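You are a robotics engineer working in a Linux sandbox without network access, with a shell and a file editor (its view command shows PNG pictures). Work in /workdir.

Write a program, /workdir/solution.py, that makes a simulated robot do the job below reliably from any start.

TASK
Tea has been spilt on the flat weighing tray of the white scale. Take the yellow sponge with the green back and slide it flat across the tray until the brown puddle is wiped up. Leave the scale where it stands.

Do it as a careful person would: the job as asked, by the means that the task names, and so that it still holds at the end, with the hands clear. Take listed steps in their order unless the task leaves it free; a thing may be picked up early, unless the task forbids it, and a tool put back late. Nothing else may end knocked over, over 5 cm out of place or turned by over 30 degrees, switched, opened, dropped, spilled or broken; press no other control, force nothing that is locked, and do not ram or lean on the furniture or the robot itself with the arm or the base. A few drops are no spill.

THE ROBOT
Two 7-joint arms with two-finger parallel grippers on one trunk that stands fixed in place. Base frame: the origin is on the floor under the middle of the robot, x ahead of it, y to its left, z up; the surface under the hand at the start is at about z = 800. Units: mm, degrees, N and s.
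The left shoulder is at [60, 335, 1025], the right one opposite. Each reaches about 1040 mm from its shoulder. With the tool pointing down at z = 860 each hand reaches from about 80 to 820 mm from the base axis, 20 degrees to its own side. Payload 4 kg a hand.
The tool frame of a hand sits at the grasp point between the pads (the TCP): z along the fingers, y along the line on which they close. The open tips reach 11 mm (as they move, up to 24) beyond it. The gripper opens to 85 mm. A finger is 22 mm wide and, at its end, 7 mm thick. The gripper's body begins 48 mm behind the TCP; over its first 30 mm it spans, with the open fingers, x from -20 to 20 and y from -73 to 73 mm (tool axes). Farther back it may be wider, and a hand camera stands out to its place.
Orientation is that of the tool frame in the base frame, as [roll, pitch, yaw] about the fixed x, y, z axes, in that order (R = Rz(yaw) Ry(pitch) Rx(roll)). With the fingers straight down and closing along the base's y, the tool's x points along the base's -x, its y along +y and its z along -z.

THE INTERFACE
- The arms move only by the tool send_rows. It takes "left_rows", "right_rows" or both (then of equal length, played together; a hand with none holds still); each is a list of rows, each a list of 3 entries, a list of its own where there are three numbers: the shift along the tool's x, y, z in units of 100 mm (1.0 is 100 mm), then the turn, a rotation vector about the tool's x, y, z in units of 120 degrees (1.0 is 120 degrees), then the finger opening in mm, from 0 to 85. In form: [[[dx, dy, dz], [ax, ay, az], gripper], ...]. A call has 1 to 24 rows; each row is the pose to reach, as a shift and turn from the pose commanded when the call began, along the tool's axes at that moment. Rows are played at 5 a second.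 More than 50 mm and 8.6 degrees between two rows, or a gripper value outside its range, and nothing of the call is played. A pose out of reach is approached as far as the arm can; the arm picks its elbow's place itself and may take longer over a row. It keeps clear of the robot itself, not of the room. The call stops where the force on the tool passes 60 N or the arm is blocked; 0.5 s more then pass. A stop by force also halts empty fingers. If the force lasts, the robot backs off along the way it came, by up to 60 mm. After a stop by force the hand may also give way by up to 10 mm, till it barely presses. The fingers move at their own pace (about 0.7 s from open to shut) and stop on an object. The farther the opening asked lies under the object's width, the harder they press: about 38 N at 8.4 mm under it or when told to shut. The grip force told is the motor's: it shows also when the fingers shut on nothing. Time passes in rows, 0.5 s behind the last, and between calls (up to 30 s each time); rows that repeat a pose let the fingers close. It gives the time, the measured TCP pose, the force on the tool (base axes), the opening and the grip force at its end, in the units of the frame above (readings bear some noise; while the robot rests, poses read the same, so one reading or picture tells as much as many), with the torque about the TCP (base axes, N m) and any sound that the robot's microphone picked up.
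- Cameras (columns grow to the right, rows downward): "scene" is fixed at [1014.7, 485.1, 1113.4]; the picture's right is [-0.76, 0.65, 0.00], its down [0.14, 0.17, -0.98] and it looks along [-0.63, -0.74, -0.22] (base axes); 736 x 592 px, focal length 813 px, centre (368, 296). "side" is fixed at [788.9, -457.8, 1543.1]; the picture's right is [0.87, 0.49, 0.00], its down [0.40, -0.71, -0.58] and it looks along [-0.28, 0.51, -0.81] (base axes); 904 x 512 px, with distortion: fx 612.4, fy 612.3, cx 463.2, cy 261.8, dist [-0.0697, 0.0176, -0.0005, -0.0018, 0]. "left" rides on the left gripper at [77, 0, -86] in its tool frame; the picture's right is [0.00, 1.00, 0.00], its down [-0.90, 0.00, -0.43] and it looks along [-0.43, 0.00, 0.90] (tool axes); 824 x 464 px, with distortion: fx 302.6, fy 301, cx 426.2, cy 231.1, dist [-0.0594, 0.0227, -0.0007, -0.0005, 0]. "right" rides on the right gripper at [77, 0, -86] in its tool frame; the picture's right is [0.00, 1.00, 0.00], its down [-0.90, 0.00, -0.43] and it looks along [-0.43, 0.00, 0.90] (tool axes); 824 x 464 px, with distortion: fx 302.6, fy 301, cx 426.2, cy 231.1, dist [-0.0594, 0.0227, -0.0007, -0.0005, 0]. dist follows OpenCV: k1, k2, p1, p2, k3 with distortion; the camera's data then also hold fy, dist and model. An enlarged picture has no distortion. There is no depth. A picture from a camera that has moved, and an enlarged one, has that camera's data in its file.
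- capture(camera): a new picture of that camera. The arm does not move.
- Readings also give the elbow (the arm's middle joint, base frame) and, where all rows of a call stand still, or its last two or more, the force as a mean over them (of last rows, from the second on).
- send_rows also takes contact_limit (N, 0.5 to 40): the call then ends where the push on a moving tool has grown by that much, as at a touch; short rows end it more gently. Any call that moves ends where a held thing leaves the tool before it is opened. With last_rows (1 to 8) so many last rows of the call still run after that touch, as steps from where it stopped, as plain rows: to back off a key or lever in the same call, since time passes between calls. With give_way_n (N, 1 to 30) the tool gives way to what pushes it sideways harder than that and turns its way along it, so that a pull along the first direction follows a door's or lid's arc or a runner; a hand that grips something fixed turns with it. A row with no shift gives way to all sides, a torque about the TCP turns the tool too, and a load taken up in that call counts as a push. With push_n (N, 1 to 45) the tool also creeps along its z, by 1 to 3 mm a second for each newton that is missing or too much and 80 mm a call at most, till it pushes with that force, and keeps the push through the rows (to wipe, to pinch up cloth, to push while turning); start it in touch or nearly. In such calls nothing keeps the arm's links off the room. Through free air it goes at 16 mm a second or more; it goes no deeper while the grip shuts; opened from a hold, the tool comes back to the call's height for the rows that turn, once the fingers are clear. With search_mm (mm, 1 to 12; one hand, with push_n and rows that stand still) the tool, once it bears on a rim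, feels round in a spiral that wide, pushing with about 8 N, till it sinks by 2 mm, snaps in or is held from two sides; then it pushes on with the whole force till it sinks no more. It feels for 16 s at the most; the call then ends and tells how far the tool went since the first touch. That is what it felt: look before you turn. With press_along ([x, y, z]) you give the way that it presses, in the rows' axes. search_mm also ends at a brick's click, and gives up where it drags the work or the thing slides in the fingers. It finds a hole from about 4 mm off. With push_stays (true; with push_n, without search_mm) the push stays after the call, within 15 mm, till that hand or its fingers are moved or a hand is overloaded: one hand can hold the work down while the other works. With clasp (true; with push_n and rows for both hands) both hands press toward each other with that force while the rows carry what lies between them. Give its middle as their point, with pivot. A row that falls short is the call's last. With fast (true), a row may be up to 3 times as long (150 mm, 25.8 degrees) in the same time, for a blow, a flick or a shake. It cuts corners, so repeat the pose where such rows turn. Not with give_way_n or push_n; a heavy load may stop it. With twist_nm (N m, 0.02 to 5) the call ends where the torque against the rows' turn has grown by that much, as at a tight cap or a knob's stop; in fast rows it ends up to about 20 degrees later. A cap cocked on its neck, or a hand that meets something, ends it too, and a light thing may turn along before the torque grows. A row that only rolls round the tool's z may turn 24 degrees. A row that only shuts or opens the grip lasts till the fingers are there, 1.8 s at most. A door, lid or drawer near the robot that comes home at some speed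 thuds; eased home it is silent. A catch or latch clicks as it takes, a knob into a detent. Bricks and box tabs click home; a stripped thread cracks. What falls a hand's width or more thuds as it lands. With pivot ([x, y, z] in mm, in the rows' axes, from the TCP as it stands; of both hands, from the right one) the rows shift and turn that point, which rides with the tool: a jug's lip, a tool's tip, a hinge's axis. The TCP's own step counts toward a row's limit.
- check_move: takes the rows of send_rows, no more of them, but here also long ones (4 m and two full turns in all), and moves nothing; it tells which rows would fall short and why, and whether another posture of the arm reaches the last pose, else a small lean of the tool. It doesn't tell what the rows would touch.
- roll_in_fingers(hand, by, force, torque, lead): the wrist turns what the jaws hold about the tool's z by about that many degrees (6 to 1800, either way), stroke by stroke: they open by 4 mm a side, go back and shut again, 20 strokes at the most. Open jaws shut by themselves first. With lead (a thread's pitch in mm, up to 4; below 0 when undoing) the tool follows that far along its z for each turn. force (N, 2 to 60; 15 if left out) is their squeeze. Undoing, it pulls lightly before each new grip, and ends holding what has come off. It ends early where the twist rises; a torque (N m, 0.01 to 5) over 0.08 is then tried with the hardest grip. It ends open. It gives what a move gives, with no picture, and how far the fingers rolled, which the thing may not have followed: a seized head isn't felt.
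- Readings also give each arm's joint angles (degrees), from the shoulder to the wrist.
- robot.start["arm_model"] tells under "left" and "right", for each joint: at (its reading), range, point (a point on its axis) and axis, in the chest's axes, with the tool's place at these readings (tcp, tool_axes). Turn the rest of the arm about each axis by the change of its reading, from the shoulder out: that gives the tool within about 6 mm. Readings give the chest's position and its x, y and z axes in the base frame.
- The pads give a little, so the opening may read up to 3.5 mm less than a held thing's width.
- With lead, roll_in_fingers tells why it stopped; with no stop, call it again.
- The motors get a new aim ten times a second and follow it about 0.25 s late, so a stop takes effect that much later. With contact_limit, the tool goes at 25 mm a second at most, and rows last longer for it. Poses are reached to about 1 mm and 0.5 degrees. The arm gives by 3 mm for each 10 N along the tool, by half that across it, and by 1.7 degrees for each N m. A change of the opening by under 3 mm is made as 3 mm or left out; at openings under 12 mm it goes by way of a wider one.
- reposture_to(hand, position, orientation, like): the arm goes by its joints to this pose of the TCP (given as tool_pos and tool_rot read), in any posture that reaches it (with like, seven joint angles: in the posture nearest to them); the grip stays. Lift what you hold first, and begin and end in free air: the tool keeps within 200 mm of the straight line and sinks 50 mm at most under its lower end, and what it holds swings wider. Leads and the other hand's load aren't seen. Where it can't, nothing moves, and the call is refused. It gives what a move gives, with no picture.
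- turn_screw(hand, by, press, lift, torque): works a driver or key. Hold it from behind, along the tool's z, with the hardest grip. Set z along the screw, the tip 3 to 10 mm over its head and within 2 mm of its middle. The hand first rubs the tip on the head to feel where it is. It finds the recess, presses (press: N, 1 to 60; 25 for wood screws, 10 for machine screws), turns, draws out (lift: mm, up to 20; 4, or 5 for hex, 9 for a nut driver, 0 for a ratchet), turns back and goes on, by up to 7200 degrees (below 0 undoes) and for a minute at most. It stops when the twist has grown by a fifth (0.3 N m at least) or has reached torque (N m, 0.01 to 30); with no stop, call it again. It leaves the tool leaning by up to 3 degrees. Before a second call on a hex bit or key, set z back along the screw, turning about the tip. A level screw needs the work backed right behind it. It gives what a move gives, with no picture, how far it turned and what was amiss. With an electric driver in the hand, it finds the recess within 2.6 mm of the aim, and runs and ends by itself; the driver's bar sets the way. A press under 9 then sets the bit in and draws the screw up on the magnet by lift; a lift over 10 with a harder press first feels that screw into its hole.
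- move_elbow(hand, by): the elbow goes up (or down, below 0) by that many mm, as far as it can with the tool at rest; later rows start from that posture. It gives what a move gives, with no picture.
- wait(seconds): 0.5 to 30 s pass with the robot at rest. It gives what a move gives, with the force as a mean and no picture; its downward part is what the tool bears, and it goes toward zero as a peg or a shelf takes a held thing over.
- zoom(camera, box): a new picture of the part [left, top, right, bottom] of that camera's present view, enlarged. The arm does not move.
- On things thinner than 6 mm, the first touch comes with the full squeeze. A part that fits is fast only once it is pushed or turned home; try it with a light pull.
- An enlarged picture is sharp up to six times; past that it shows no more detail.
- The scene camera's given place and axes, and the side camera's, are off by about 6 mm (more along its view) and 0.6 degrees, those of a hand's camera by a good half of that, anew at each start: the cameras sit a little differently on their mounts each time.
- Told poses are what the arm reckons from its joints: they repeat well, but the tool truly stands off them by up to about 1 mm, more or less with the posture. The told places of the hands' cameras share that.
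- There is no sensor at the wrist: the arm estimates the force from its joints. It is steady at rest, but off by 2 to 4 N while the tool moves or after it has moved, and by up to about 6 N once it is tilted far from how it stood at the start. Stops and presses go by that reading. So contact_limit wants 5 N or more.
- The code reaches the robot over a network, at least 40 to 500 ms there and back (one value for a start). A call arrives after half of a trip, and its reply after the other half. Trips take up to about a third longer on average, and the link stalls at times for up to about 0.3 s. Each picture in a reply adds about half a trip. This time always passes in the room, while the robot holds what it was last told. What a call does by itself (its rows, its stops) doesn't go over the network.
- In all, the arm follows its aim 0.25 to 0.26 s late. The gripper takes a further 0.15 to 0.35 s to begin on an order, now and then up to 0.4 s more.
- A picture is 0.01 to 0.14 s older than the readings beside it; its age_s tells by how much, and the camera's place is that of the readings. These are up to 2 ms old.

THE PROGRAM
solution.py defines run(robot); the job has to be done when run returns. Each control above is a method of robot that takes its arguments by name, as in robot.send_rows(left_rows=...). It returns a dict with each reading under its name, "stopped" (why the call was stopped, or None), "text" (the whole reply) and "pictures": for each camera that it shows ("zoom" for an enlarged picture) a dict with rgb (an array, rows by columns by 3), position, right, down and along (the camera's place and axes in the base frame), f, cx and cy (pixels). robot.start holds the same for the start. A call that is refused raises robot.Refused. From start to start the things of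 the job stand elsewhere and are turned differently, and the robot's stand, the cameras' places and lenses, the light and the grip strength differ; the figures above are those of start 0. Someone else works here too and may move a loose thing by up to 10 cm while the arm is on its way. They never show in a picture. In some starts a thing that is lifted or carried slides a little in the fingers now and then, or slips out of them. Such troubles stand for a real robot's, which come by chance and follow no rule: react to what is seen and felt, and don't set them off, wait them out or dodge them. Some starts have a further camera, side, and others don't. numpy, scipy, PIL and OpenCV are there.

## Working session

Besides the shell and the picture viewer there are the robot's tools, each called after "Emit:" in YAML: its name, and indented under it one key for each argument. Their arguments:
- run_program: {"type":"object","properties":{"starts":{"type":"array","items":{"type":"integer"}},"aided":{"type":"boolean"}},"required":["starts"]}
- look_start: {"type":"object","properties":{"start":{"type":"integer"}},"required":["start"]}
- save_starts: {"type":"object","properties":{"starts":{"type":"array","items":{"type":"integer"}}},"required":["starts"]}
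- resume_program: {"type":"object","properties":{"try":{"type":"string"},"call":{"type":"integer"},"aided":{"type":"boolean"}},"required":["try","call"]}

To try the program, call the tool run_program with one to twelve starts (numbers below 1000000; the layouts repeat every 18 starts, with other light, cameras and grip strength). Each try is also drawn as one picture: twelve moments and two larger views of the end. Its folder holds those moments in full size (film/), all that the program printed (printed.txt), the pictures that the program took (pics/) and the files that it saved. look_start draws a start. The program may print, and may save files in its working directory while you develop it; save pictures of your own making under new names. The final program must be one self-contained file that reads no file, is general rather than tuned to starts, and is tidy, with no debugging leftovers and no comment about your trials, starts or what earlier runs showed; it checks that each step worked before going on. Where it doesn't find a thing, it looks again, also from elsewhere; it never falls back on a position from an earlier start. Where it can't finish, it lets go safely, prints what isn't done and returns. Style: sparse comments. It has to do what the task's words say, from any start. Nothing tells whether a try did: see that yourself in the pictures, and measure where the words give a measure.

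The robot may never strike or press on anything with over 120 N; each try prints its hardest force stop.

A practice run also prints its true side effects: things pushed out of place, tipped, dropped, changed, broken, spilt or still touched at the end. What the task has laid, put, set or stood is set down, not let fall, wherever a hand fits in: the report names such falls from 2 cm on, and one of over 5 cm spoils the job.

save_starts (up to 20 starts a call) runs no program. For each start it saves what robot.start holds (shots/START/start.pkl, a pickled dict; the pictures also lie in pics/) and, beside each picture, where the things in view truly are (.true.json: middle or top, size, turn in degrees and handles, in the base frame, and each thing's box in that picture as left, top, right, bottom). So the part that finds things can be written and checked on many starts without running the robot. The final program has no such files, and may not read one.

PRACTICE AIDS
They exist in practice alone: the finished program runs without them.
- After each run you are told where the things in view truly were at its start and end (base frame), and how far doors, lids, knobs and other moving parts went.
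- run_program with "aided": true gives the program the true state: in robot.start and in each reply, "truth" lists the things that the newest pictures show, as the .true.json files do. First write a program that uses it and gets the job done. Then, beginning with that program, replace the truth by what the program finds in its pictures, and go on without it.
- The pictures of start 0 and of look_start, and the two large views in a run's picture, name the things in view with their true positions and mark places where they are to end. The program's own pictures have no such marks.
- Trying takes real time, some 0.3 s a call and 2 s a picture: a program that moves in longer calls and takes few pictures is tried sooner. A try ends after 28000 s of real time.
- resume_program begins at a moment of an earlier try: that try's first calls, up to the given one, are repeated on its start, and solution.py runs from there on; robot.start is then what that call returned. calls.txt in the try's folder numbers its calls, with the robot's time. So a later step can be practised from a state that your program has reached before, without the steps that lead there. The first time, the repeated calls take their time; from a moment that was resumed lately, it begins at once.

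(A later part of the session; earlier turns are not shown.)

```bash
cd /workdir && cat devlog.py stats.py && python3 stats.py 'runs/007_*'; ls runs
```

```text
_run = run
class _Log:
    def __init__(s, r): s._r = r; s.start = r.start; s.Refused = r.Refused; s.n = 0; s.lines = []
    def __getattr__(s, name):
        import inspect
        def call(**kw):
            s.n += 1
            who = '>'.join(f.function for f in inspect.stack()[1:8][::-1] if f.function not in ('play', 'try_move', '<genexpr>', 'run', '_run', 'next_step', 'move', '<module>', '_run_code', '_run_module_as_main'))
            r = getattr(s._r, name)(**kw)
            hand = kw.get('hand') or kw.get('camera') or next((k[:-5] for k in kw if k.endswith('_rows')), None) or s.hand
            s.hand = hand
            line = f"{s.n} {name} {hand} {who} "
            if hand + '_tool_pos' in r:
                g = lambda k: np.round(r[hand + '_' + k], 1).tolist()
                line += f"t={r['time_s']} p={g('tool_pos')} r={g('tool_rot')} F={g('contact_force')} w={g('width')} g={g('grip_force')} j={[int(x) for x in g('joint angles')]} {r['stopped'] or ''}"
                line += ' '.join(l for l in r['text'].split('\n') if 'sound' in l or 'heard' in l or 'short' in l)
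            elif name == 'check_move': line += r['text']
            s.lines.append(line)
            return r
        return call
def run(robot):
    import builtins
    global print
    L = _Log(robot)
    def print(*a):
        L.lines.append('## ' + ' '.join(map(str, a)))
        if not str(a[0]).startswith(('seat', 'dbg')): builtins.print(*a)
    try: _run(L)
    finally: open('log.txt', 'w').write('\n'.join(L.lines) + '\n')
import sys,re,glob,numpy as np
for d in sorted(sum((glob.glob(a) for a in sys.argv[1:]),[]),key=lambda d:int(d.split('start')[1])):
    L=open(d+'/log.txt').read().split('\n')
    J=np.array([eval(m.group(1)) for l in L[4:] if (m:=re.search(r' j=(\[.*?\])',l))])
    W=[l for l in L if re.search(r'send_rows \w+ wipe t=',l)]
    F=np.array([eval(re.search(r'F=(\[.*?\])',l).group(1))[2] for l in W] or [0]); Z=np.array([eval(re.search(r' p=(\[.*?\])',l).group(1))[2] for l in W] or [0]); k=Z<856
    picks=[l.split()[2][0]+':'+re.search(r' r=\[.*?, (.*?), (.*?)\]',l).expand(r'\1/\2') for l in L if 'pick>set_fingers' in l]
    print(d[5:],'picks',picks,'maxj',np.abs(J).max(0).tolist(),'minj2',J[:,1].min(),'minj4',J[:,3].min(),'Fz',np.percentile(F[k],[0,50,100]).round(1) if k.any() else '','z',np.median(Z[k]) if k.any() else '')
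    print('     ',' | '.join(l[3:].replace('dbg ','').replace('array','').replace('np.float64','') for l in L if l.startswith('##')))
    for l in L:
        m=re.search(r' j=\[.*?\] (.+)',l)
        if m or 'fall short' in l: print('      !',l.split(' t=')[0][:200],m.group(1) if m else '')
007_start1 picks ['r:-39.9/93.4'] maxj [88, 68, 77, 103, 57, 84, 86] minj2 19 minj4 61 Fz [2.1 3.3 4.2] z 846.0
      tray [731.  53.] -0.1 219 170 159 [[-86.0, -56.0]] | held [-1.3  1.7] -0.1 | seat 0.916 | seat 0.912 | low (([ 2., -2.]), -0.1, 225, 174, 235) | seat 0.903 | low (([ 1., -2.]), -0.2, 223, 173, 0) | tray [731.  53.] -0.1 220 170 0 [[-86.0, -56.0]] | The tea is wiped up and the sponge is back in its place.
007_start2 picks ['l:-0.1/-3.1', 'l:-40.1/-18.2', 'l:0.0/-17.7'] maxj [85, 63, 103, 122, 146, 117, 175] minj2 16 minj4 57 Fz [3.6 4.3 6.3] z 845.9
      tray [785.  55.] 0.4 223 171 150 [[-86.0, -56.0]] | held [1.5 1.4] -0.2 | seat 0.903 | tray [785.  56.] 0.1 222 171 149 [[-86.0, -56.0]] | held [3.9 2.6] -0.1 | seat 0.931 | seat 0.921 | low (([-6., -3.]), -0.2, 222, 169, 231) | seat 0.911 | low (([-7., -4.]), -0.5, 222, 169, 0) | tray [785.  56.] 0.1 219 168 0 [[-87.0, -56.0]] | held [1.  1.2] 0.1 | seat 0.896 | tray [786.  56.] 0.2 220 168 0 [[-87.0, -56.0]] | The tea is wiped up and the sponge is back in its place.
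      ! 85 send_rows left put_down stopped in row 5 (left hand): the force on the tool changed by as much as was asked; the commanded pose now lies on the row's line, as far along as the tool got
      ! 109 send_rows left relocate>put_down stopped in row 5 (left hand): the force on the tool changed by as much as was asked; the commanded pose now lies on the row's line, as far along as the tool got
      ! 112 send_rows left park>unwind>rise_to left hand out of reach, approached as far as the arm can: row 11 (row 11: joint 6, 7 at its end (1 is at the shoulder); short by 11.0 mm and 0.0 degrees)
007_start3 picks ['l:-40.2/-14.9'] maxj [95, 54, 50, 120, 126, 84, 163] minj2 15 minj4 77 Fz [2.5 4.  5.3] z 846.0
      tray [727.  52.] -0.1 220 170 154 [[-84.0, -54.0]] | held [ 4.4 -1.6] -0.1 | seat 0.958 | seat 0.959 | low (([-2., -3.]), 0.1, 217, 166, 221) | seat 0.957 | low (([-3., -3.]), 0.1, 216, 165, 0) | tray [727.  52.] -0.1 220 170 0 [[-85.0, -54.0]] | The tea is wiped up and the sponge is back in its place.
      ! 62 send_rows left put_down stopped in row 5 (left hand): the force on the tool changed by as much as was asked; the commanded pose now lies on the row's line, as far along as the tool got
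007_start7 picks ['l:-40.0/-51.7'] maxj [37, 68, 47, 123, 116, 84, 142] minj2 19 minj4 49 Fz [4.3 5.1 5.9] z 846.0
      tray [828.  47.] -0.2 220 169 139 [[-84.0, -55.0]] | held [-1.  -3.9] -0.2 | seat 0.957 | seat 0.96 | low (([4., 1.]), 0.3, 221, 169, 226) | seat 0.958 | low (([4., 1.]), 0.4, 221, 169, 0) | tray [828.  47.] -0.1 220 169 0 [[-84.0, -54.0]] | The tea is wiped up and the sponge is back in its place.
007_start13 picks ['r:-40.6/24.9'] maxj [70, 58, 58, 129, 56, 83, 86] minj2 19 minj4 65 Fz [4.3 4.9 6.7] z 844.7
      tray [783. -50.] 0.2 220 170 147 [[-85.0, -56.0]] | held [2.2 1.1] -0.0 | seat 0.949 | seat 0.94 | low (([-0., -0.]), -0.0, 225, 170, 230) | seat 0.938 | low (([ 1., -0.]), -0.1, 223, 171, 0) | tray [783. -51.] 0.1 222 170 0 [[-85.0, -56.0]] | The tea is wiped up and the sponge is back in its place.
007_start17 picks ['r:-0.4/7.5', 'l:-39.8/-18.2', 'r:-0.1/-17.1'] maxj [85, 61, 76, 116, 149, 92, 150] minj2 19 minj4 51 Fz [3.  4.  4.8] z 847.3
      tray [774.   2.] 0.1 220 170 147 [[-84.0, -55.0]] | held [-1.9  1.7] -0.3 | seat 0.895 | tray [775.   3.] -0.0 220 170 146 [[-85.0, -56.0]] | held [5.4 2.8] 0.0 | seat 0.963 | seat 0.962 | low (([4., 1.]), 0.0, 220, 169, 221) | seat 0.953 | low (([4., 1.]), 0.0, 221, 168, 0) | tray [774.   2.] 0.1 220 170 0 [[-84.0, -55.0]] | held [0.4 2.3] -0.5 | seat 0.908 | tray [775.   2.] 0.1 220 170 0 [[-85.0, -55.0]] | The tea is wiped up and the sponge is back in its place.
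      ! 94 check_move left relocate>can_reach left hand would fall short: row 3 (row 3: joint 7 at its end (1 is at the shoulder); short by 74.0 mm and 10.0 degrees; another posture of the arm reaches the las 
002_start0
003_start0
005_start16
005_start6
005_start9
006_start12
006_start16
007_start1
007_start13
007_start17
007_start2
007_start3
007_start7
```

Emit:
run_program:
  starts: [216,220,221,222,224,225,226,227,230,231]

```text
start 216: the program ran to its end; ended at 189 s after 118 calls; force stops 0; side effects: none; picture: runs/008_start216/film.png
truly, at the start (base frame, mm): sponge middle [588.0, -222.0, 816.0]; jade blue cord spool middle [753.0, 259.0, 922.0], turned -90.0 degrees; whale-fall blue cord spool middle [753.0, 289.0, 922.0], turned -90.0 degrees; navy twin pack middle [712.0, 140.0, 814.0], turned -93.0 degrees; wrapped striped spool middle [707.0, 232.0, 813.0], turned -106.0 degrees; kraft sample tray middle [770.0, 280.0, 944.0], turned -90.0 degrees; slate twin pack middle [720.0, 186.0, 814.0], turned -110.0 degrees; prussian blue cord spool middle [753.0, 318.0, 922.0], turned -90.0 degrees; moonlight blue cord spool middle [782.0, 288.0, 956.0], turned -90.0 degrees; wave blue cord spool middle [782.0, 318.0, 956.0], turned -90.0 degrees; wrapped purple cone middle [738.0, 265.0, 815.0], turned -100.0 degrees; iceland blue cord spool middle [753.0, 348.0, 922.0], turned -90.0 degrees; mailing box lid middle [706.0, -200.0, 842.0], turned to -0.0 degrees (shut 0.0, open 115.0); sea blue cord spool middle [782.0, 347.0, 956.0], turned -90.0 degrees; red cord sample sachet middle [700.0, -365.0, 801.0], turned -86.0 degrees; spray bottle trigger middle [538.0, -607.0, 1025.0], turned to -0.0 degrees (shut 0.0, open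 20.0)
truly, at the end (base frame, mm): sponge middle [589.0, -225.0, 816.0]; spray bottle trigger middle [538.0, -607.0, 1025.0], turned to -0.0 degrees (shut 0.0, open 20.0); spray bottle middle [570.0, -625.0, 935.0], turned -30.0 degrees; iceland blue cord spool middle [753.0, 348.0, 922.0], turned -90.0 degrees; prussian blue cord spool middle [753.0, 318.0, 922.0], turned -90.0 degrees; sea blue cord spool middle [782.0, 347.0, 956.0], turned -90.0 degrees; whale-fall blue cord spool middle [753.0, 289.0, 922.0], turned -90.0 degrees; wave blue cord spool middle [782.0, 318.0, 956.0], turned -90.0 degrees; moonlight blue cord spool middle [782.0, 288.0, 956.0], turned -90.0 degrees; jade blue cord spool middle [753.0, 259.0, 922.0], turned -90.0 degrees; kraft sample tray middle [770.0, 280.0, 944.0], turned -90.0 degrees; wrapped lilac spool middle [677.0, 491.0, 814.0], turned 174.0 degrees; green cord sample sachet middle [690.0, -445.0, 801.0], turned -96.0 degrees; wrapped dusky rose spool middle [700.0, 358.0, 815.0], turned -17.0 degrees; red cord sample sachet middle [700.0, -365.0, 801.0], turned -86.0 degrees; wrapped coral spool middle [688.0, 536.0, 814.0], turned 72.0 degrees
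truly, parts that move: mailing box lid turns from 0 (shut) to 115 (open) degrees: -0 at the start, -0 to -0 on the way, -0 at the end; spray bottle trigger turns from 0 (shut) to 20 (open) degrees: -0 at the start, -0 to -0 on the way, -0 at the end; bench scale tare button slides from 0 (shut) to 2 (open) mm: -0 at the start, -0 to -0 on the way, -0 at the end; printer power switch turns from -12 (shut) to 12 (open) degrees: -12 at the start, -12 to -12 on the way, -12 at the end; print button slides from 0 (shut) to 2 (open) mm: -0 at the start, -0 to -0 on the way, -0 at the end; printer lid turns from 0 (shut) to 105 (open) degrees: -0 at the start, -0 to -0 on the way, -0 at the end
The tea is wiped up and the sponge is back in its place.

start 220: the program ran to its end; ended at 124 s after 71 calls; force stops 0; side effects: none; picture: runs/008_start220/film.png
truly, at the start (base frame, mm): sponge middle [399.0, -73.0, 816.0]; mailing box lid middle [656.0, -250.0, 842.0], turned to -0.0 degrees (shut 0.0, open 115.0); kraft mailing box middle [665.0, -250.0, 821.0], turned -90.0 degrees; bench scale tare button middle [644.0, -105.0, 819.0], slid to -0.0 (shut 0.0, open 2.0); red cord sample sachet middle [650.0, -415.0, 801.0], turned -86.0 degrees; jade blue cord spool middle [703.0, 209.0, 922.0], turned -90.0 degrees; whale-fall blue cord spool middle [703.0, 239.0, 922.0], turned -90.0 degrees; prussian blue cord spool middle [703.0, 268.0, 922.0], turned -90.0 degrees; moonlight blue cord spool middle [732.0, 238.0, 956.0], turned -90.0 degrees; kraft sample tray middle [720.0, 230.0, 944.0], turned -90.0 degrees; wave blue cord spool middle [732.0, 268.0, 956.0], turned -90.0 degrees; iceland blue cord spool middle [703.0, 298.0, 922.0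], turned -90.0 degrees; sea blue cord spool middle [732.0, 297.0, 956.0], turned -90.0 degrees; green cord sample sachet middle [640.0, -495.0, 801.0], turned -96.0 degrees; wrapped striped spool middle [657.0, 182.0, 813.0], turned -106.0 degrees; bench scale middle [730.0, -50.0, 809.0], turned -90.0 degrees
truly, at the end (base frame, mm): sponge middle [401.0, -73.0, 816.0]; spray bottle trigger middle [488.0, -657.0, 1025.0], turned to -0.0 degrees (shut 0.0, open 20.0); iceland blue cord spool middle [703.0, 298.0, 922.0], turned -90.0 degrees; sea blue cord spool middle [732.0, 297.0, 956.0], turned -90.0 degrees; prussian blue cord spool middle [703.0, 268.0, 922.0], turned -90.0 degrees; wave blue cord spool middle [732.0, 268.0, 956.0], turned -90.0 degrees; wrapped lilac spool middle [627.0, 441.0, 814.0], turned 174.0 degrees; whale-fall blue cord spool middle [703.0, 239.0, 922.0], turned -90.0 degrees; moonlight blue cord spool middle [732.0, 238.0, 956.0], turned -90.0 degrees; wrapped coral spool middle [638.0, 486.0, 814.0], turned 72.0 degrees; red cord sample sachet middle [650.0, -415.0, 801.0], turned -86.0 degrees; kraft sample tray middle [720.0, 230.0, 944.0], turned -90.0 degrees; wrapped dusky rose spool middle [650.0, 308.0, 815.0], turned -17.0 degrees; jade blue cord spool middle [703.0, 209.0, 922.0], turned -90.0 degrees; mailing box lid middle [656.0, -250.0, 842.0], turned to -0.0 degrees (shut 0.0, open 115.0); green cord sample sachet middle [640.0, -495.0, 801.0], turned -96.0 degrees
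truly, parts that move: mailing box lid turns from 0 (shut) to 115 (open) degrees: -0 at the start, -0 to -0 on the way, -0 at the end; bench scale tare button slides from 0 (shut) to 2 (open) mm: -0 at the start, -0 to -0 on the way, -0 at the end; spray bottle trigger turns from 0 (shut) to 20 (open) degrees: -0 at the start, -0 to -0 on the way, -0 at the end; printer power switch turns from -12 (shut) to 12 (open) degrees: -12 at the start, -12 to -12 on the way, -12 at the end; print button slides from 0 (shut) to 2 (open) mm: -0 at the start, -0 to -0 on the way, -0 at the end; printer lid turns from 0 (shut) to 105 (open) degrees: -0 at the start, -0 to -0 on the way, -0 at the end
The tea is wiped up and the sponge is back in its place.

start 221: the program ran to its end; ended at 117 s after 69 calls; force stops 0; side effects: none; picture: runs/008_start221/film.png
truly, at the start (base frame, mm): sponge middle [565.0, -172.0, 816.0]; jade blue cord spool middle [753.0, 259.0, 922.0], turned -90.0 degrees; navy twin pack middle [712.0, 140.0, 814.0], turned -93.0 degrees; slate twin pack middle [720.0, 187.0, 814.0], turned -110.0 degrees; wrapped striped spool middle [707.0, 232.0, 813.0], turned -106.0 degrees; whale-fall blue cord spool middle [753.0, 289.0, 922.0], turned -90.0 degrees; kraft sample tray middle [770.0, 280.0, 944.0], turned -90.0 degrees; moonlight blue cord spool middle [782.0, 288.0, 956.0], turned -90.0 degrees; prussian blue cord spool middle [753.0, 318.0, 922.0], turned -90.0 degrees; wrapped purple cone middle [738.0, 266.0, 815.0], turned -100.0 degrees; wave blue cord spool middle [782.0, 318.0, 956.0], turned -90.0 degrees; iceland blue cord spool middle [753.0, 348.0, 922.0], turned -90.0 degrees; bench scale tare button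 middle [694.0, -55.0, 819.0], slid to -0.0 (shut 0.0, open 2.0); wrapped red and teal spool middle [771.0, 224.0, 818.0], turned -103.0 degrees; sea blue cord spool middle [782.0, 347.0, 956.0], turned -90.0 degrees; wrapped dusky rose spool middle [699.0, 358.0, 815.0], turned -17.0 degrees
truly, at the end (base frame, mm): sponge middle [567.0, -172.0, 816.0]; spray bottle trigger middle [538.0, -607.0, 1025.0], turned to -0.0 degrees (shut 0.0, open 20.0); spray bottle middle [570.0, -625.0, 935.0], turned -30.0 degrees; iceland blue cord spool middle [753.0, 348.0, 922.0], turned -90.0 degrees; prussian blue cord spool middle [753.0, 318.0, 922.0], turned -90.0 degrees; sea blue cord spool middle [782.0, 347.0, 956.0], turned -90.0 degrees; whale-fall blue cord spool middle [753.0, 289.0, 922.0], turned -90.0 degrees; wave blue cord spool middle [782.0, 318.0, 956.0], turned -90.0 degrees; moonlight blue cord spool middle [782.0, 288.0, 956.0], turned -90.0 degrees; jade blue cord spool middle [753.0, 259.0, 922.0], turned -90.0 degrees; kraft sample tray middle [770.0, 280.0, 944.0], turned -90.0 degrees; wrapped lilac spool middle [677.0, 492.0, 814.0], turned 174.0 degrees; green cord sample sachet middle [690.0, -445.0, 801.0], turned -96.0 degrees; wrapped dusky rose spool middle [699.0, 358.0, 815.0], turned -17.0 degrees; red cord sample sachet middle [700.0, -365.0, 801.0], turned -86.0 degrees; wrapped coral spool middle [688.0, 536.0, 814.0], turned 72.0 degrees
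truly, parts that move: bench scale tare button slides from 0 (shut) to 2 (open) mm: -0 at the start, -0 to -0 on the way, -0 at the end; spray bottle trigger turns from 0 (shut) to 20 (open) degrees: -0 at the start, -0 to -0 on the way, -0 at the end; mailing box lid turns from 0 (shut) to 115 (open) degrees: -0 at the start, -0 to -0 on the way, -0 at the end; printer power switch turns from -12 (shut) to 12 (open) degrees: -12 at the start, -12 to -12 on the way, -12 at the end
The tea is wiped up and the sponge is back in its place.

start 222: the program ran to its end; ended at 107 s after 65 calls; force stops 0; side effects: none; picture: runs/008_start222/film.png
truly, at the start (base frame, mm): sponge middle [481.0, 255.0, 816.0]; jade blue cord spool middle [803.0, 259.0, 922.0], turned -90.0 degrees; whale-fall blue cord spool middle [803.0, 289.0, 922.0], turned -90.0 degrees; prussian blue cord spool middle [803.0, 318.0, 922.0], turned -90.0 degrees; iceland blue cord spool middle [803.0, 348.0, 922.0], turned -90.0 degrees; kraft sample tray middle [820.0, 280.0, 944.0], turned -90.0 degrees; moonlight blue cord spool middle [832.0, 288.0, 956.0], turned -90.0 degrees; wave blue cord spool middle [832.0, 318.0, 956.0], turned -90.0 degrees; wrapped striped spool middle [757.0, 232.0, 813.0], turned -106.0 degrees; wrapped dusky rose spool middle [750.0, 358.0, 815.0], turned -17.0 degrees; sea blue cord spool middle [832.0, 347.0, 956.0], turned -90.0 degrees; mailing box lid middle [756.0, -200.0, 842.0], turned to -0.0 degrees (shut 0.0, open 115.0); bench scale tare button middle [744.0, -55.0, 819.0], slid to -0.0 (shut 0.0, open 2.0); wrapped purple cone middle [788.0, 265.0, 815.0], turned -100.0 degrees; slate twin pack middle [770.0, 186.0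, 814.0], turned -110.0 degrees; navy twin pack middle [762.0, 140.0, 814.0], turned -93.0 degrees
truly, at the end (base frame, mm): sponge middle [479.0, 256.0, 816.0]; spray bottle trigger middle [588.0, -607.0, 1025.0], turned to -0.0 degrees (shut 0.0, open 20.0); spray bottle middle [620.0, -625.0, 935.0], turned -30.0 degrees; iceland blue cord spool middle [803.0, 348.0, 922.0], turned -90.0 degrees; prussian blue cord spool middle [803.0, 318.0, 922.0], turned -90.0 degrees; sea blue cord spool middle [832.0, 347.0, 956.0], turned -90.0 degrees; whale-fall blue cord spool middle [803.0, 289.0, 922.0], turned -90.0 degrees; wrapped lilac spool middle [727.0, 491.0, 814.0], turned 174.0 degrees; wave blue cord spool middle [832.0, 318.0, 956.0], turned -90.0 degrees; wrapped dusky rose spool middle [750.0, 358.0, 815.0], turned -17.0 degrees; green cord sample sachet middle [740.0, -445.0, 801.0], turned -96.0 degrees; jade blue cord spool middle [803.0, 259.0, 922.0], turned -90.0 degrees; moonlight blue cord spool middle [832.0, 288.0, 956.0], turned -90.0 degrees; red cord sample sachet middle [750.0, -365.0, 801.0], turned -86.0 degrees; kraft sample tray middle [820.0, 280.0, 944.0], turned -90.0 degrees; wrapped coral spool middle [738.0, 536.0, 814.0], turned 72.0 degrees
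truly, parts that move: mailing box lid turns from 0 (shut) to 115 (open) degrees: -0 at the start, -0 to -0 on the way, -0 at the end; bench scale tare button slides from 0 (shut) to 2 (open) mm: -0 at the start, -0 to -0 on the way, -0 at the end; spray bottle trigger turns from 0 (shut) to 20 (open) degrees: -0 at the start, -0 to -0 on the way, -0 at the end; printer power switch turns from -12 (shut) to 12 (open) degrees: -12 at the start, -12 to -12 on the way, -12 at the end; print button slides from 0 (shut) to 2 (open) mm: -0 at the start, -0 to -0 on the way, -0 at the end; printer lid turns from 0 (shut) to 105 (open) degrees: -0 at the start, -0 to -0 on the way, -0 at the end
The tea is wiped up and the sponge is back in its place.

start 224: the program ran to its end; ended at 110 s after 67 calls; force stops 0; side effects: none; picture: runs/008_start224/film.png
truly, at the start (base frame, mm): sponge middle [480.0, -71.0, 816.0]; mailing box lid middle [706.0, -250.0, 842.0], turned to -0.0 degrees (shut 0.0, open 115.0); kraft mailing box middle [715.0, -250.0, 821.0], turned -90.0 degrees; red cord sample sachet middle [700.0, -415.0, 801.0], turned -86.0 degrees; bench scale tare button middle [694.0, -105.0, 819.0], slid to -0.0 (shut 0.0, open 2.0); jade blue cord spool middle [753.0, 209.0, 922.0], turned -90.0 degrees; whale-fall blue cord spool middle [753.0, 239.0, 922.0], turned -90.0 degrees; kraft sample tray middle [770.0, 230.0, 944.0], turned -90.0 degrees; prussian blue cord spool middle [753.0, 268.0, 922.0], turned -90.0 degrees; moonlight blue cord spool middle [782.0, 238.0, 956.0], turned -90.0 degrees; spray bottle trigger middle [538.0, -657.0, 1025.0], turned to -0.0 degrees (shut 0.0, open 20.0); green cord sample sachet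 middle [690.0, -495.0, 801.0], turned -96.0 degrees; wrapped striped spool middle [707.0, 182.0, 813.0], turned -106.0 degrees; wave blue cord spool middle [782.0, 268.0, 956.0], turned -90.0 degrees; iceland blue cord spool middle [753.0, 298.0, 922.0], turned -90.0 degrees; navy twin pack middle [712.0, 90.0, 814.0], turned -93.0 degrees
truly, at the end (base frame, mm): sponge middle [478.0, -69.0, 816.0]; spray bottle trigger middle [538.0, -657.0, 1025.0], turned to -0.0 degrees (shut 0.0, open 20.0); iceland blue cord spool middle [753.0, 298.0, 922.0], turned -90.0 degrees; wrapped lilac spool middle [677.0, 441.0, 814.0], turned 174.0 degrees; sea blue cord spool middle [782.0, 297.0, 956.0], turned -90.0 degrees; prussian blue cord spool middle [753.0, 268.0, 922.0], turned -90.0 degrees; red cord sample sachet middle [700.0, -415.0, 801.0], turned -86.0 degrees; wave blue cord spool middle [782.0, 268.0, 956.0], turned -90.0 degrees; wrapped coral spool middle [688.0, 486.0, 814.0], turned 72.0 degrees; spray bottle middle [570.0, -675.0, 935.0], turned -30.0 degrees; whale-fall blue cord spool middle [753.0, 239.0, 922.0], turned -90.0 degrees; green cord sample sachet middle [690.0, -495.0, 801.0], turned -96.0 degrees; mailing box lid middle [706.0, -250.0, 842.0], turned to -0.0 degrees (shut 0.0, open 115.0); wrapped dusky rose spool middle [700.0, 308.0, 815.0], turned -17.0 degrees; moonlight blue cord spool middle [782.0, 238.0, 956.0], turned -90.0 degrees; kraft sample tray middle [770.0, 230.0, 944.0], turned -90.0 degrees
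truly, parts that move: mailing box lid turns from 0 (shut) to 115 (open) degrees: -0 at the start, -0 to -0 on the way, -0 at the end; bench scale tare button slides from 0 (shut) to 2 (open) mm: -0 at the start, -0 to -0 on the way, -0 at the end; spray bottle trigger turns from 0 (shut) to 20 (open) degrees: -0 at the start, -0 to -0 on the way, -0 at the end; printer lid turns from 0 (shut) to 105 (open) degrees: -0 at the start, -0 to -0 on the way, -0 at the end
The tea is wiped up and the sponge is back in its place.

start 225: the program ran to its end; ended at 157 s after 112 calls; force stops 0; side effects: none; picture: runs/008_start225/film.png
truly, at the start (base frame, mm): sponge middle [407.0, -20.0, 816.0]; mailing box lid middle [656.0, -250.0, 842.0], turned to -0.0 degrees (shut 0.0, open 115.0); kraft mailing box middle [665.0, -250.0, 821.0], turned -90.0 degrees; bench scale tare button middle [644.0, -105.0, 819.0], slid to -0.0 (shut 0.0, open 2.0); jade blue cord spool middle [703.0, 209.0, 922.0], turned -90.0 degrees; whale-fall blue cord spool middle [703.0, 239.0, 922.0], turned -90.0 degrees; prussian blue cord spool middle [703.0, 268.0, 922.0], turned -90.0 degrees; kraft sample tray middle [720.0, 230.0, 944.0], turned -90.0 degrees; moonlight blue cord spool middle [732.0, 238.0, 956.0], turned -90.0 degrees; red cord sample sachet middle [650.0, -415.0, 801.0], turned -86.0 degrees; iceland blue cord spool middle [703.0, 298.0, 922.0], turned -90.0 degrees; wave blue cord spool middle [732.0, 268.0, 956.0], turned -90.0 degrees; wrapped striped spool middle [657.0, 182.0, 813.0], turned -106.0 degrees; slate twin pack middle [670.0, 136.0, 814.0], turned -110.0 degrees; navy twin pack middle [662.0, 90.0, 814.0], turned -93.0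 degrees; sea blue cord spool middle [732.0, 297.0, 956.0], turned -90.0 degrees
truly, at the end (base frame, mm): sponge middle [407.0, -21.0, 816.0]; spray bottle trigger middle [488.0, -657.0, 1025.0], turned to -0.0 degrees (shut 0.0, open 20.0); iceland blue cord spool middle [703.0, 298.0, 922.0], turned -90.0 degrees; prussian blue cord spool middle [703.0, 268.0, 922.0], turned -90.0 degrees; wave blue cord spool middle [732.0, 268.0, 956.0], turned -90.0 degrees; wrapped lilac spool middle [627.0, 441.0, 814.0], turned 174.0 degrees; whale-fall blue cord spool middle [703.0, 239.0, 922.0], turned -90.0 degrees; moonlight blue cord spool middle [732.0, 238.0, 956.0], turned -90.0 degrees; wrapped coral spool middle [638.0, 486.0, 814.0], turned 72.0 degrees; red cord sample sachet middle [650.0, -415.0, 801.0], turned -86.0 degrees; kraft sample tray middle [720.0, 230.0, 944.0], turned -90.0 degrees; wrapped dusky rose spool middle [650.0, 308.0, 815.0], turned -17.0 degrees; jade blue cord spool middle [703.0, 209.0, 922.0], turned -90.0 degrees; green cord sample sachet middle [640.0, -495.0, 801.0], turned -96.0 degrees; mailing box lid middle [656.0, -250.0, 842.0], turned to -0.0 degrees (shut 0.0, open 115.0); clear pack of orange cord middle [687.0, 414.0, 815.0], turned -90.0 degrees
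truly, parts that move: mailing box lid turns from 0 (shut) to 115 (open) degrees: -0 at the start, -0 to -0 on the way, -0 at the end; bench scale tare button slides from 0 (shut) to 2 (open) mm: -0 at the start, -0 to -0 on the way, -0 at the end; spray bottle trigger turns from 0 (shut) to 20 (open) degrees: -0 at the start, -0 to -0 on the way, -0 at the end; printer power switch turns from -12 (shut) to 12 (open) degrees: -12 at the start, -12 to -12 on the way, -12 at the end; print button slides from 0 (shut) to 2 (open) mm: -0 at the start, -0 to -0 on the way, -0 at the end; printer lid turns from 0 (shut) to 105 (open) degrees: -0 at the start, -0 to -0 on the way, -0 at the end
The tea is wiped up and the sponge is back in its place.

start 226: the program ran to its end; ended at 191 s after 113 calls; force stops 0; side effects: none; picture: runs/008_start226/film.png
truly, at the start (base frame, mm): sponge middle [424.0, 77.0, 816.0]; mailing box lid middle [706.0, -250.0, 842.0], turned to -0.0 degrees (shut 0.0, open 115.0); bench scale tare button middle [694.0, -105.0, 819.0], slid to -0.0 (shut 0.0, open 2.0); kraft mailing box middle [715.0, -250.0, 821.0], turned -90.0 degrees; prussian blue cord spool middle [753.0, 268.0, 922.0], turned -90.0 degrees; whale-fall blue cord spool middle [753.0, 239.0, 922.0], turned -90.0 degrees; iceland blue cord spool middle [753.0, 298.0, 922.0], turned -90.0 degrees; jade blue cord spool middle [753.0, 209.0, 922.0], turned -90.0 degrees; wave blue cord spool middle [782.0, 268.0, 956.0], turned -90.0 degrees; moonlight blue cord spool middle [782.0, 238.0, 956.0], turned -90.0 degrees; sea blue cord spool middle [782.0, 297.0, 956.0], turned -90.0 degrees; kraft sample tray middle [770.0, 230.0, 944.0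], turned -90.0 degrees; bench scale middle [780.0, -50.0, 809.0], turned -90.0 degrees; wrapped dusky rose spool middle [700.0, 308.0, 815.0], turned -17.0 degrees; red cord sample sachet middle [700.0, -415.0, 801.0], turned -86.0 degrees; wrapped striped spool middle [707.0, 182.0, 813.0], turned -106.0 degrees
truly, at the end (base frame, mm): sponge middle [429.0, 78.0, 816.0]; iceland blue cord spool middle [753.0, 298.0, 922.0], turned -90.0 degrees; wrapped lilac spool middle [677.0, 441.0, 814.0], turned 174.0 degrees; sea blue cord spool middle [782.0, 297.0, 956.0], turned -90.0 degrees; prussian blue cord spool middle [753.0, 268.0, 922.0], turned -90.0 degrees; wave blue cord spool middle [782.0, 268.0, 956.0], turned -90.0 degrees; wrapped coral spool middle [688.0, 486.0, 814.0], turned 72.0 degrees; red cord sample sachet middle [700.0, -415.0, 801.0], turned -86.0 degrees; whale-fall blue cord spool middle [753.0, 239.0, 922.0], turned -90.0 degrees; spray bottle middle [570.0, -675.0, 935.0], turned -30.0 degrees; green cord sample sachet middle [690.0, -495.0, 801.0], turned -96.0 degrees; moonlight blue cord spool middle [782.0, 238.0, 956.0], turned -90.0 degrees; mailing box lid middle [706.0, -250.0, 842.0], turned to -0.0 degrees (shut 0.0, open 115.0); kraft sample tray middle [770.0, 230.0, 944.0], turned -90.0 degrees; jade blue cord spool middle [753.0, 209.0, 922.0], turned -90.0 degrees; kraft mailing box middle [715.0, -250.0, 821.0], turned -90.0 degrees
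truly, parts that move: mailing box lid turns from 0 (shut) to 115 (open) degrees: -0 at the start, -0 to -0 on the way, -0 at the end; bench scale tare button slides from 0 (shut) to 2 (open) mm: -0 at the start, -0 to -0 on the way, -0 at the end
The tea is wiped up and the sponge is back in its place.

start 227: the program ran to its end; ended at 200 s after 118 calls; force stops 0; side effects: none; picture: runs/008_start227/film.png
truly, at the start (base frame, mm): sponge middle [380.0, 21.0, 816.0]; jade blue cord spool middle [703.0, 259.0, 922.0], turned -90.0 degrees; whale-fall blue cord spool middle [703.0, 289.0, 922.0], turned -90.0 degrees; prussian blue cord spool middle [703.0, 318.0, 922.0], turned -90.0 degrees; moonlight blue cord spool middle [732.0, 288.0, 956.0], turned -90.0 degrees; kraft sample tray middle [720.0, 280.0, 944.0], turned -90.0 degrees; iceland blue cord spool middle [703.0, 348.0, 922.0], turned -90.0 degrees; wave blue cord spool middle [732.0, 318.0, 956.0], turned -90.0 degrees; sea blue cord spool middle [732.0, 347.0, 956.0], turned -90.0 degrees; mailing box lid middle [656.0, -200.0, 842.0], turned to -0.0 degrees (shut 0.0, open 115.0); wrapped striped spool middle [657.0, 232.0, 813.0], turned -106.0 degrees; wrapped dusky rose spool middle [649.0, 358.0, 815.0], turned -17.0 degrees; wrapped purple cone middle [688.0, 266.0, 815.0], turned -100.0 degrees; slate twin pack middle [670.0, 187.0, 814.0], turned -110.0 degrees; navy twin pack middle [662.0, 140.0, 814.0], turned -93.0 degrees; kraft mailing box middle [665.0, -200.0, 821.0], turned -90.0 degrees
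truly, at the end (base frame, mm): sponge middle [379.0, 20.0, 816.0]; spray bottle trigger middle [488.0, -607.0, 1025.0], turned to -0.0 degrees (shut 0.0, open 20.0); iceland blue cord spool middle [703.0, 348.0, 922.0], turned -90.0 degrees; sea blue cord spool middle [732.0, 347.0, 956.0], turned -90.0 degrees; prussian blue cord spool middle [703.0, 318.0, 922.0], turned -90.0 degrees; wave blue cord spool middle [732.0, 318.0, 956.0], turned -90.0 degrees; whale-fall blue cord spool middle [703.0, 289.0, 922.0], turned -90.0 degrees; moonlight blue cord spool middle [732.0, 288.0, 956.0], turned -90.0 degrees; kraft sample tray middle [720.0, 280.0, 944.0], turned -90.0 degrees; spray bottle middle [520.0, -625.0, 935.0], turned -30.0 degrees; jade blue cord spool middle [703.0, 259.0, 922.0], turned -90.0 degrees; wrapped lilac spool middle [627.0, 492.0, 814.0], turned 174.0 degrees; wrapped dusky rose spool middle [649.0, 358.0, 815.0], turned -17.0 degrees; green cord sample sachet middle [640.0, -445.0, 801.0], turned -96.0 degrees; red cord sample sachet middle [650.0, -365.0, 801.0], turned -86.0 degrees; wrapped coral spool middle [638.0, 536.0, 814.0], turned 72.0 degrees
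truly, parts that move: mailing box lid turns from 0 (shut) to 115 (open) degrees: -0 at the start, -0 to -0 on the way, -0 at the end; bench scale tare button slides from 0 (shut) to 2 (open) mm: -0 at the start, -0 to -0 on the way, -0 at the end; spray bottle trigger turns from 0 (shut) to 20 (open) degrees: -0 at the start, -0 to -0 on the way, -0 at the end; sealer arm turns from 0 (shut) to 24 (open) degrees: -0 at the start, -0 to -0 on the way, -0 at the end; printer power switch turns from -12 (shut) to 12 (open) degrees: -12 at the start, -12 to -12 on the way, -12 at the end; print button slides from 0 (shut) to 2 (open) mm: -0 at the start, -0 to -0 on the way, -0 at the end; printer lid turns from 0 (shut) to 105 (open) degrees: -0 at the start, -0 to -0 on the way, -0 at the end
The tea is wiped up and the sponge is back in its place.

start 230: the program ran to its end; ended at 133 s after 73 calls; force stops 0; side effects: none; picture: runs/008_start230/film.png
truly, at the start (base frame, mm): sponge middle [509.0, -16.0, 816.0]; jade blue cord spool middle [753.0, 259.0, 922.0], turned -90.0 degrees; navy twin pack middle [712.0, 140.0, 814.0], turned -93.0 degrees; whale-fall blue cord spool middle [753.0, 289.0, 922.0], turned -90.0 degrees; wrapped striped spool middle [707.0, 232.0, 813.0], turned -106.0 degrees; slate twin pack middle [720.0, 187.0, 814.0], turned -110.0 degrees; kraft sample tray middle [770.0, 280.0, 944.0], turned -90.0 degrees; prussian blue cord spool middle [753.0, 318.0, 922.0], turned -90.0 degrees; moonlight blue cord spool middle [782.0, 288.0, 956.0], turned -90.0 degrees; wrapped purple cone middle [738.0, 266.0, 815.0], turned -100.0 degrees; wave blue cord spool middle [782.0, 318.0, 956.0], turned -90.0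 degrees; iceland blue cord spool middle [753.0, 348.0, 922.0], turned -90.0 degrees; sea blue cord spool middle [782.0, 347.0, 956.0], turned -90.0 degrees; wrapped red and teal spool middle [771.0, 224.0, 818.0], turned -103.0 degrees; wrapped dusky rose spool middle [699.0, 358.0, 815.0], turned -17.0 degrees; purple twin pack middle [752.0, 302.0, 814.0], turned -110.0 degrees
truly, at the end (base frame, mm): sponge middle [513.0, -12.0, 816.0]; spray bottle trigger middle [538.0, -607.0, 1025.0], turned to -0.0 degrees (shut 0.0, open 20.0); spray bottle middle [570.0, -625.0, 935.0], turned -30.0 degrees; iceland blue cord spool middle [753.0, 348.0, 922.0], turned -90.0 degrees; prussian blue cord spool middle [753.0, 318.0, 922.0], turned -90.0 degrees; sea blue cord spool middle [782.0, 347.0, 956.0], turned -90.0 degrees; whale-fall blue cord spool middle [753.0, 289.0, 922.0], turned -90.0 degrees; wave blue cord spool middle [782.0, 318.0, 956.0], turned -90.0 degrees; moonlight blue cord spool middle [782.0, 288.0, 956.0], turned -90.0 degrees; jade blue cord spool middle [753.0, 259.0, 922.0], turned -90.0 degrees; wrapped lilac spool middle [677.0, 492.0, 814.0], turned 174.0 degrees; kraft sample tray middle [770.0, 280.0, 944.0], turned -90.0 degrees; green cord sample sachet middle [690.0, -445.0, 801.0], turned -96.0 degrees; wrapped dusky rose spool middle [699.0, 358.0, 815.0], turned -17.0 degrees; red cord sample sachet middle [700.0, -365.0, 801.0], turned -86.0 degrees; wrapped coral spool middle [688.0, 536.0, 814.0], turned 72.0 degrees
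truly, parts that move: mailing box lid turns from 0 (shut) to 115 (open) degrees: -0 at the start, -0 to -0 on the way, -0 at the end; bench scale tare button slides from 0 (shut) to 2 (open) mm: -0 at the start, -0 to -0 on the way, -0 at the end; spray bottle trigger turns from 0 (shut) to 20 (open) degrees: -0 at the start, -0 to -0 on the way, -0 at the end; printer power switch turns from -12 (shut) to 12 (open) degrees: -12 at the start, -12 to -12 on the way, -12 at the end; print button slides from 0 (shut) to 2 (open) mm: -0 at the start, -0 to -0 on the way, -0 at the end
The tea is wiped up and the sponge is back in its place.

start 231: the program ran to its end; ended at 167 s after 116 calls; force stops 0; side effects: none; picture: runs/008_start231/film.png
truly, at the start (base frame, mm): sponge middle [490.0, -68.0, 816.0]; navy twin pack middle [712.0, 190.0, 814.0], turned -93.0 degrees; jade blue cord spool middle [753.0, 309.0, 922.0], turned -90.0 degrees; slate twin pack middle [720.0, 236.0, 814.0], turned -110.0 degrees; whale-fall blue cord spool middle [753.0, 339.0, 922.0], turned -90.0 degrees; wrapped striped spool middle [707.0, 282.0, 813.0], turned -106.0 degrees; kraft sample tray middle [770.0, 330.0, 944.0], turned -90.0 degrees; mailing box lid middle [706.0, -150.0, 842.0], turned to -0.0 degrees (shut 0.0, open 115.0); moonlight blue cord spool middle [782.0, 338.0, 956.0], turned -90.0 degrees; bench scale tare button middle [694.0, -5.0, 819.0], slid to -0.0 (shut 0.0, open 2.0); prussian blue cord spool middle [753.0, 368.0, 922.0], turned -90.0 degrees; wrapped purple cone middle [738.0, 315.0, 815.0], turned -100.0 degrees; red cord sample sachet middle [700.0, -315.0, 801.0], turned -86.0 degrees; wave blue cord spool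 middle [782.0, 368.0, 956.0], turned -90.0 degrees; kraft mailing box middle [715.0, -150.0, 821.0], turned -90.0 degrees; iceland blue cord spool middle [753.0, 398.0, 922.0], turned -90.0 degrees
truly, at the end (base frame, mm): sponge middle [493.0, -73.0, 816.0]; spray bottle trigger middle [538.0, -557.0, 1025.0], turned to -0.0 degrees (shut 0.0, open 20.0); spray bottle middle [570.0, -575.0, 935.0], turned -30.0 degrees; iceland blue cord spool middle [753.0, 398.0, 922.0], turned -90.0 degrees; prussian blue cord spool middle [753.0, 368.0, 922.0], turned -90.0 degrees; whale-fall blue cord spool middle [753.0, 339.0, 922.0], turned -90.0 degrees; sea blue cord spool middle [782.0, 397.0, 956.0], turned -90.0 degrees; wave blue cord spool middle [782.0, 368.0, 956.0], turned -90.0 degrees; jade blue cord spool middle [753.0, 309.0, 922.0], turned -90.0 degrees; moonlight blue cord spool middle [782.0, 338.0, 956.0], turned -90.0 degrees; kraft sample tray middle [770.0, 330.0, 944.0], turned -90.0 degrees; green cord sample sachet middle [690.0, -395.0, 801.0], turned -96.0 degrees; wrapped dusky rose spool middle [700.0, 408.0, 815.0], turned -17.0 degrees; yellow cord sample sachet middle [700.0, -475.0, 801.0], turned -81.0 degrees; red cord sample sachet middle [700.0, -315.0, 801.0], turned -86.0 degrees; wrapped lilac spool middle [677.0, 541.0, 814.0], turned 174.0 degrees
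truly, parts that move: mailing box lid turns from 0 (shut) to 115 (open) degrees: -0 at the start, -0 to -0 on the way, -0 at the end; bench scale tare button slides from 0 (shut) to 2 (open) mm: -0 at the start, -0 to -0 on the way, -0 at the end; printer power switch turns from -12 (shut) to 12 (open) degrees: -12 at the start, -12 to -12 on the way, -12 at the end; print button slides from 0 (shut) to 2 (open) mm: -0 at the start, -0 to -0 on the way, -0 at the end; spray bottle trigger turns from 0 (shut) to 20 (open) degrees: -0 at the start, -0 to -0 on the way, -0 at the end
The tea is wiped up and the sponge is back in its place.
```

```bash
cd /workdir && python3 stats.py 'runs/008_*' | cut -c1-900; ls runs/008_start216 runs/008_start216/film runs/008_start216/pics
```

```text
008_start216 picks ['r:-0.1/51.7', 'l:-40.0/-17.9', 'r:-0.5/-17.5'] maxj [87, 62, 75, 116, 149, 91, 150] minj2 19 minj4 49 Fz [6.5 7.2 8.9] z 845.0
      tray [780.   0.] 0.5 220 169 145 [[-84.0, -55.0]] | held [2.9 0.9] 0.1 | seat 0.906 | tray [780.   0.] 0.4 221 170 147 [[-84.0, -55.0]] | held [ 1.9 -1.1] 0.1 | seat 0.937 | seat 0.931 | low (([-3., -0.]), -0.1, 221, 169, 225) | seat 0.923 | low (([-3., -0.]), -0.2, 220, 169, 0) | tray [780.   0.] 0.5 221 170 0 [[-84.0, -55.0]] | held [ 2.2 -1.7] 0.1 | seat 0.923 | tray [780.  -0.] 0.5 221 170 0 [[-84.0, -54.0]] | The tea is wiped up and the sponge is back in its place.
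008_start220 picks ['l:-40.0/-29.5'] maxj [66, 61, 19, 126, 126, 84, 154] minj2 11 minj4 60 Fz [5.6 6.3 7.6] z 846.2
      tray [732. -53.] 0.3 221 171 156 [[-86.0, -57.0]] | held [ 0.5 -0.9] -0.0 | seat 0.951 | seat 0.948 | low (([0., 4.]), 0.1, 229, 172, 232) | seat 0.942 | low (([3., 4.]), 0.2, 225, 172, 0) | tray [731. -52.] 0.3 219 170 0 [[-85.0, -57.0]] | The tea is wiped up and the sponge is back in its place.
008_start221 picks ['r:-40.2/57.5'] maxj [78, 60, 85, 114, 58, 84, 85] minj2 19 minj4 59 Fz [2.9 3.9 5. ] z 846.9
      tray [777.  -1.] 0.0 219 169 146 [[-83.0, -54.0]] | held [3.3 1.8] 0.1 | seat 0.952 | seat 0.941 | low (([ 0., -1.]), 0.1, 220, 168, 222) | seat 0.934 | low (([-0., -0.]), 0.1, 220, 168, 0) | tray [778.  -1.] 0.0 220 170 0 [[-84.0, -55.0]] | The tea is wiped up and the sponge is back in its place.
008_start222 picks ['r:-40.3/80.9'] maxj [70, 68, 67, 98, 59, 85, 86] minj2 19 minj4 40 Fz [1.8 3.7 5. ] z 849.7
      tray [831.   1.] 0.1 220 170 140 [[-85.0, -56.0]] | held [-1.9  2.6] 0.0 | seat 0.925 | seat 0.896 | low (([0., 1.]), -0.1, 223, 171, 230) | seat 0.893 | low (([1., 1.]), -0.1, 224, 172, 0) | tray [831.   0.] 0.1 220 169 0 [[-85.0, -56.0]] | The tea is wiped up and the sponge is back in its place.
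      ! 57 send_rows right put_down stopped in row 5 (right hand): the force on the tool changed by as much as was asked; the commanded pose now lies on the row's line, as far along as the tool got
008_start224 picks ['r:-40.0/62.6'] maxj [71, 58, 86, 126, 55, 84, 84] minj2 19 minj4 65 Fz [4.1 6.8 7.8] z 845.7
      tray [782. -49.] 0.2 220 170 146 [[-85.0, -55.0]] | held [0.2 3.2] 0.0 | seat 0.953 | seat 0.941 | low (([-0., -1.]), -0.0, 221, 169, 228) | seat 0.94 | low (([-0., -1.]), -0.0, 221, 169, 0) | tray [782. -49.] 0.3 220 170 0 [[-85.0, -55.0]] | The tea is wiped up and the sponge is back in its place.
      ! 60 send_rows right put_down stopped in row 5 (right hand): the force on the tool changed by as much as was asked; the commanded pose now lies on the row's line, as far along as the tool got
008_start225 picks ['r:0.0/29.1', 'r:-40.0/17.7', 'r:-0.1/17.3'] maxj [46, 54, 39, 127, 135, 84, 152] minj2 11 minj4 68 Fz [1.2 3.8 5.3] z 845.9
      tray [731. -51.] -0.0 220 170 157 [[-85.0, -55.0]] | held [0.3 0.1] -0.1 | seat 0.902 | tray [732. -51.] 0.1 219 170 156 [[-85.0, -55.0]] | held [2.7 0.1] -0.0 | seat 0.963 | seat 0.958 | low (([-4., -0.]), -0.0, 224, 169, 228) | seat 0.957 | low (([-1., -1.]), -0.1, 222, 169, 0) | tray [732. -51.] -0.2 220 170 0 [[-85.0, -56.0]] | held [ 2.2 -0.2] -0.0 | seat 0.911 | tray [732. -51.] -0.1 221 170 0 [[-85.0, -55.0]] | The tea is wiped up and the sponge is back in its place.
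008_start226 picks ['l:-0.3/7.7', 'r:-40.3/18.6', 'r:-0.2/18.1'] maxj [38, 60, 37, 123, 133, 91, 145] minj2 14 minj4 40 Fz [3.5 4.9 6.4] z 845.7
      tray [773. -54.] -0.1 220 170 148 [[-84.0, -56.0]] | held [-0.6  1.5] 0.2 | seat 0.915 | tray [773. -54.] 0.1 219 170 147 [[-84.0, -56.0]] | held [ 3.3 -1.7] 0.1 | seat 0.931 | seat 0.927 | low (([0., 0.]), -0.2, 221, 170, 225) | seat 0.927 | low (([0., 1.]), -0.2, 221, 170, 0) | tray [774. -54.] -0.0 220 171 0 [[-85.0, -55.0]] | held [ 0.6 -2.3] -0.2 | seat 0.91 | tray [773. -54.] -0.0 220 170 0 [[-84.0, -56.0]] | The tea is wiped up and the sponge is back in its place.
008_start227 picks ['l:-0.3/19.6', 'l:-40.2/-18.7', 'l:-0.2/-19.1'] maxj [52, 56, 32, 123, 127, 84, 148] minj2 14 minj4 63 Fz [4.7 7.  9. ] z 846.0
      tray [730.  10.] 0.0 222 170 154 [[-86.0, -55.0]] | held [3.6 0.3] -0.2 | seat 0.907 | tray [729.  10.] 0.1 220 170 154 [[-85.0, -54.0]] | held [ 3.  -2.9] -0.5 | seat 0.964 | seat 0.965 | low (([-15., -11.]), -0.3, 230, 163, 256) | seat 0.961 | low (([ -5., -12.]), -0.3, 216, 166, 0) | tray [729.  10.] -0.0 221 170 0 [[-85.0, -55.0]] | held [ 2.8 -3.1] -0.1 | seat 0.909 | tray [730.  10.] 0.0 220 169 0 [[-86.0, -55.0]] | The tea is wiped up and the sponge is back in its place.
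      ! 109 send_rows left relocate>put_down stopped in row 5 (left hand): the force on the tool changed by as much as was asked; the commanded pose now lies on the row's line, as far along as the tool got
008_start230 picks ['l:-40.7/-33.5'] maxj [78, 61, 52, 125, 56, 85, 85] minj2 14 minj4 57 Fz [5.  6.2 7.2] z 846.2
      tray [783.  -0.] 0.1 221 170 145 [[-85.0, -55.0]] | held [6.2 2.7] -0.1 | seat 0.923 | seat 0.92 | low (([-6.,  5.]), -0.2, 222, 169, 225) | seat 0.915 | low (([-6.,  5.]), -0.1, 221, 169, 0) | tray [782.  -0.] 0.1 221 170 0 [[-84.0, -55.0]] | The tea is wiped up and the sponge is back in its place.
      ! 65 send_rows left put_down stopped in row 5 (left hand): the force on the tool changed by as much as was asked; the commanded pose now lies on the row's line, as far along as the tool got
008_start231 picks ['r:-0.3/45.8', 'l:-40.2/-18.8', 'r:-0.1/-17.8'] maxj [82, 61, 78, 120, 148, 93, 140] minj2 16 minj4 38 Fz [2.6 4.  5.4] z 846.8
      tray [786.  43.] -0.3 223 170 148 [[-86.0, -56.0]] | held [ 1.9 -5.5] -0.6 | seat 0.904 | tray [786.  43.] -0.3 223 171 149 [[-86.0, -56.0]] | held [6.9 2. ] 0.1 | seat 0.955 | seat 0.955 | low (([-6.,  8.]), 0.6, 219, 166, 263) | seat 0.944 | low (([-6.,  9.]), 0.2, 219, 166, 0) | tray [786.  43.] -0.5 223 171 0 [[-86.0, -56.0]] | held [-3.8 -4. ] -1.4 | seat 0.902 | tray [787.  43.] -0.4 224 170 0 [[-87.0, -56.0]] | The tea is wiped up and the sponge is back in its place.
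      ! 93 check_move left relocate>can_reach left hand would fall short: row 3 (row 3: joint 7 at its end (1 is at the shoulder); short by 89.0 mm and 42.0 degrees; another posture of the arm reaches the las 
runs/008_start216:
calls.txt
film
film.png
log.txt
pics
printed.txt
solution.py

runs/008_start216/film:
00_0s.png
01_19s.png
02_37s.png
03_49s.png
04_69s.png
05_81s.png
06_97s.png
07_108s.png
08_133s.png
09_150s.png
10_176s.png
11_189s.png

runs/008_start216/pics:
000_left.json
000_left.png
000_right.json
000_right.png
000_scene.json
000_scene.png
000_side.json
000_side.png
009_right.json
009_right.png
010_right.json
010_right.png
015_right.json
015_right.png
018_right.json
018_right.png
021_right.json
021_right.png
024_right.json
024_right.png
026_right.json
026_right.png
037_right.json
037_right.png
038_right.json
038_right.png
044_left.json
044_left.png
046_left.json
046_left.png
050_left.json
050_left.png
052_left.json
052_left.png
054_left.json
054_left.png
059_left.json
059_left.png
103_left.json
103_left.png
115_right.json
115_right.png
116_right.json
116_right.png
121_right.json
121_right.png
123_right.json
123_right.png
126_right.json
126_right.png
128_right.json
128_right.png
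131_right.json
131_right.png
141_right.json
141_right.png
142_right.json
142_right.png
```

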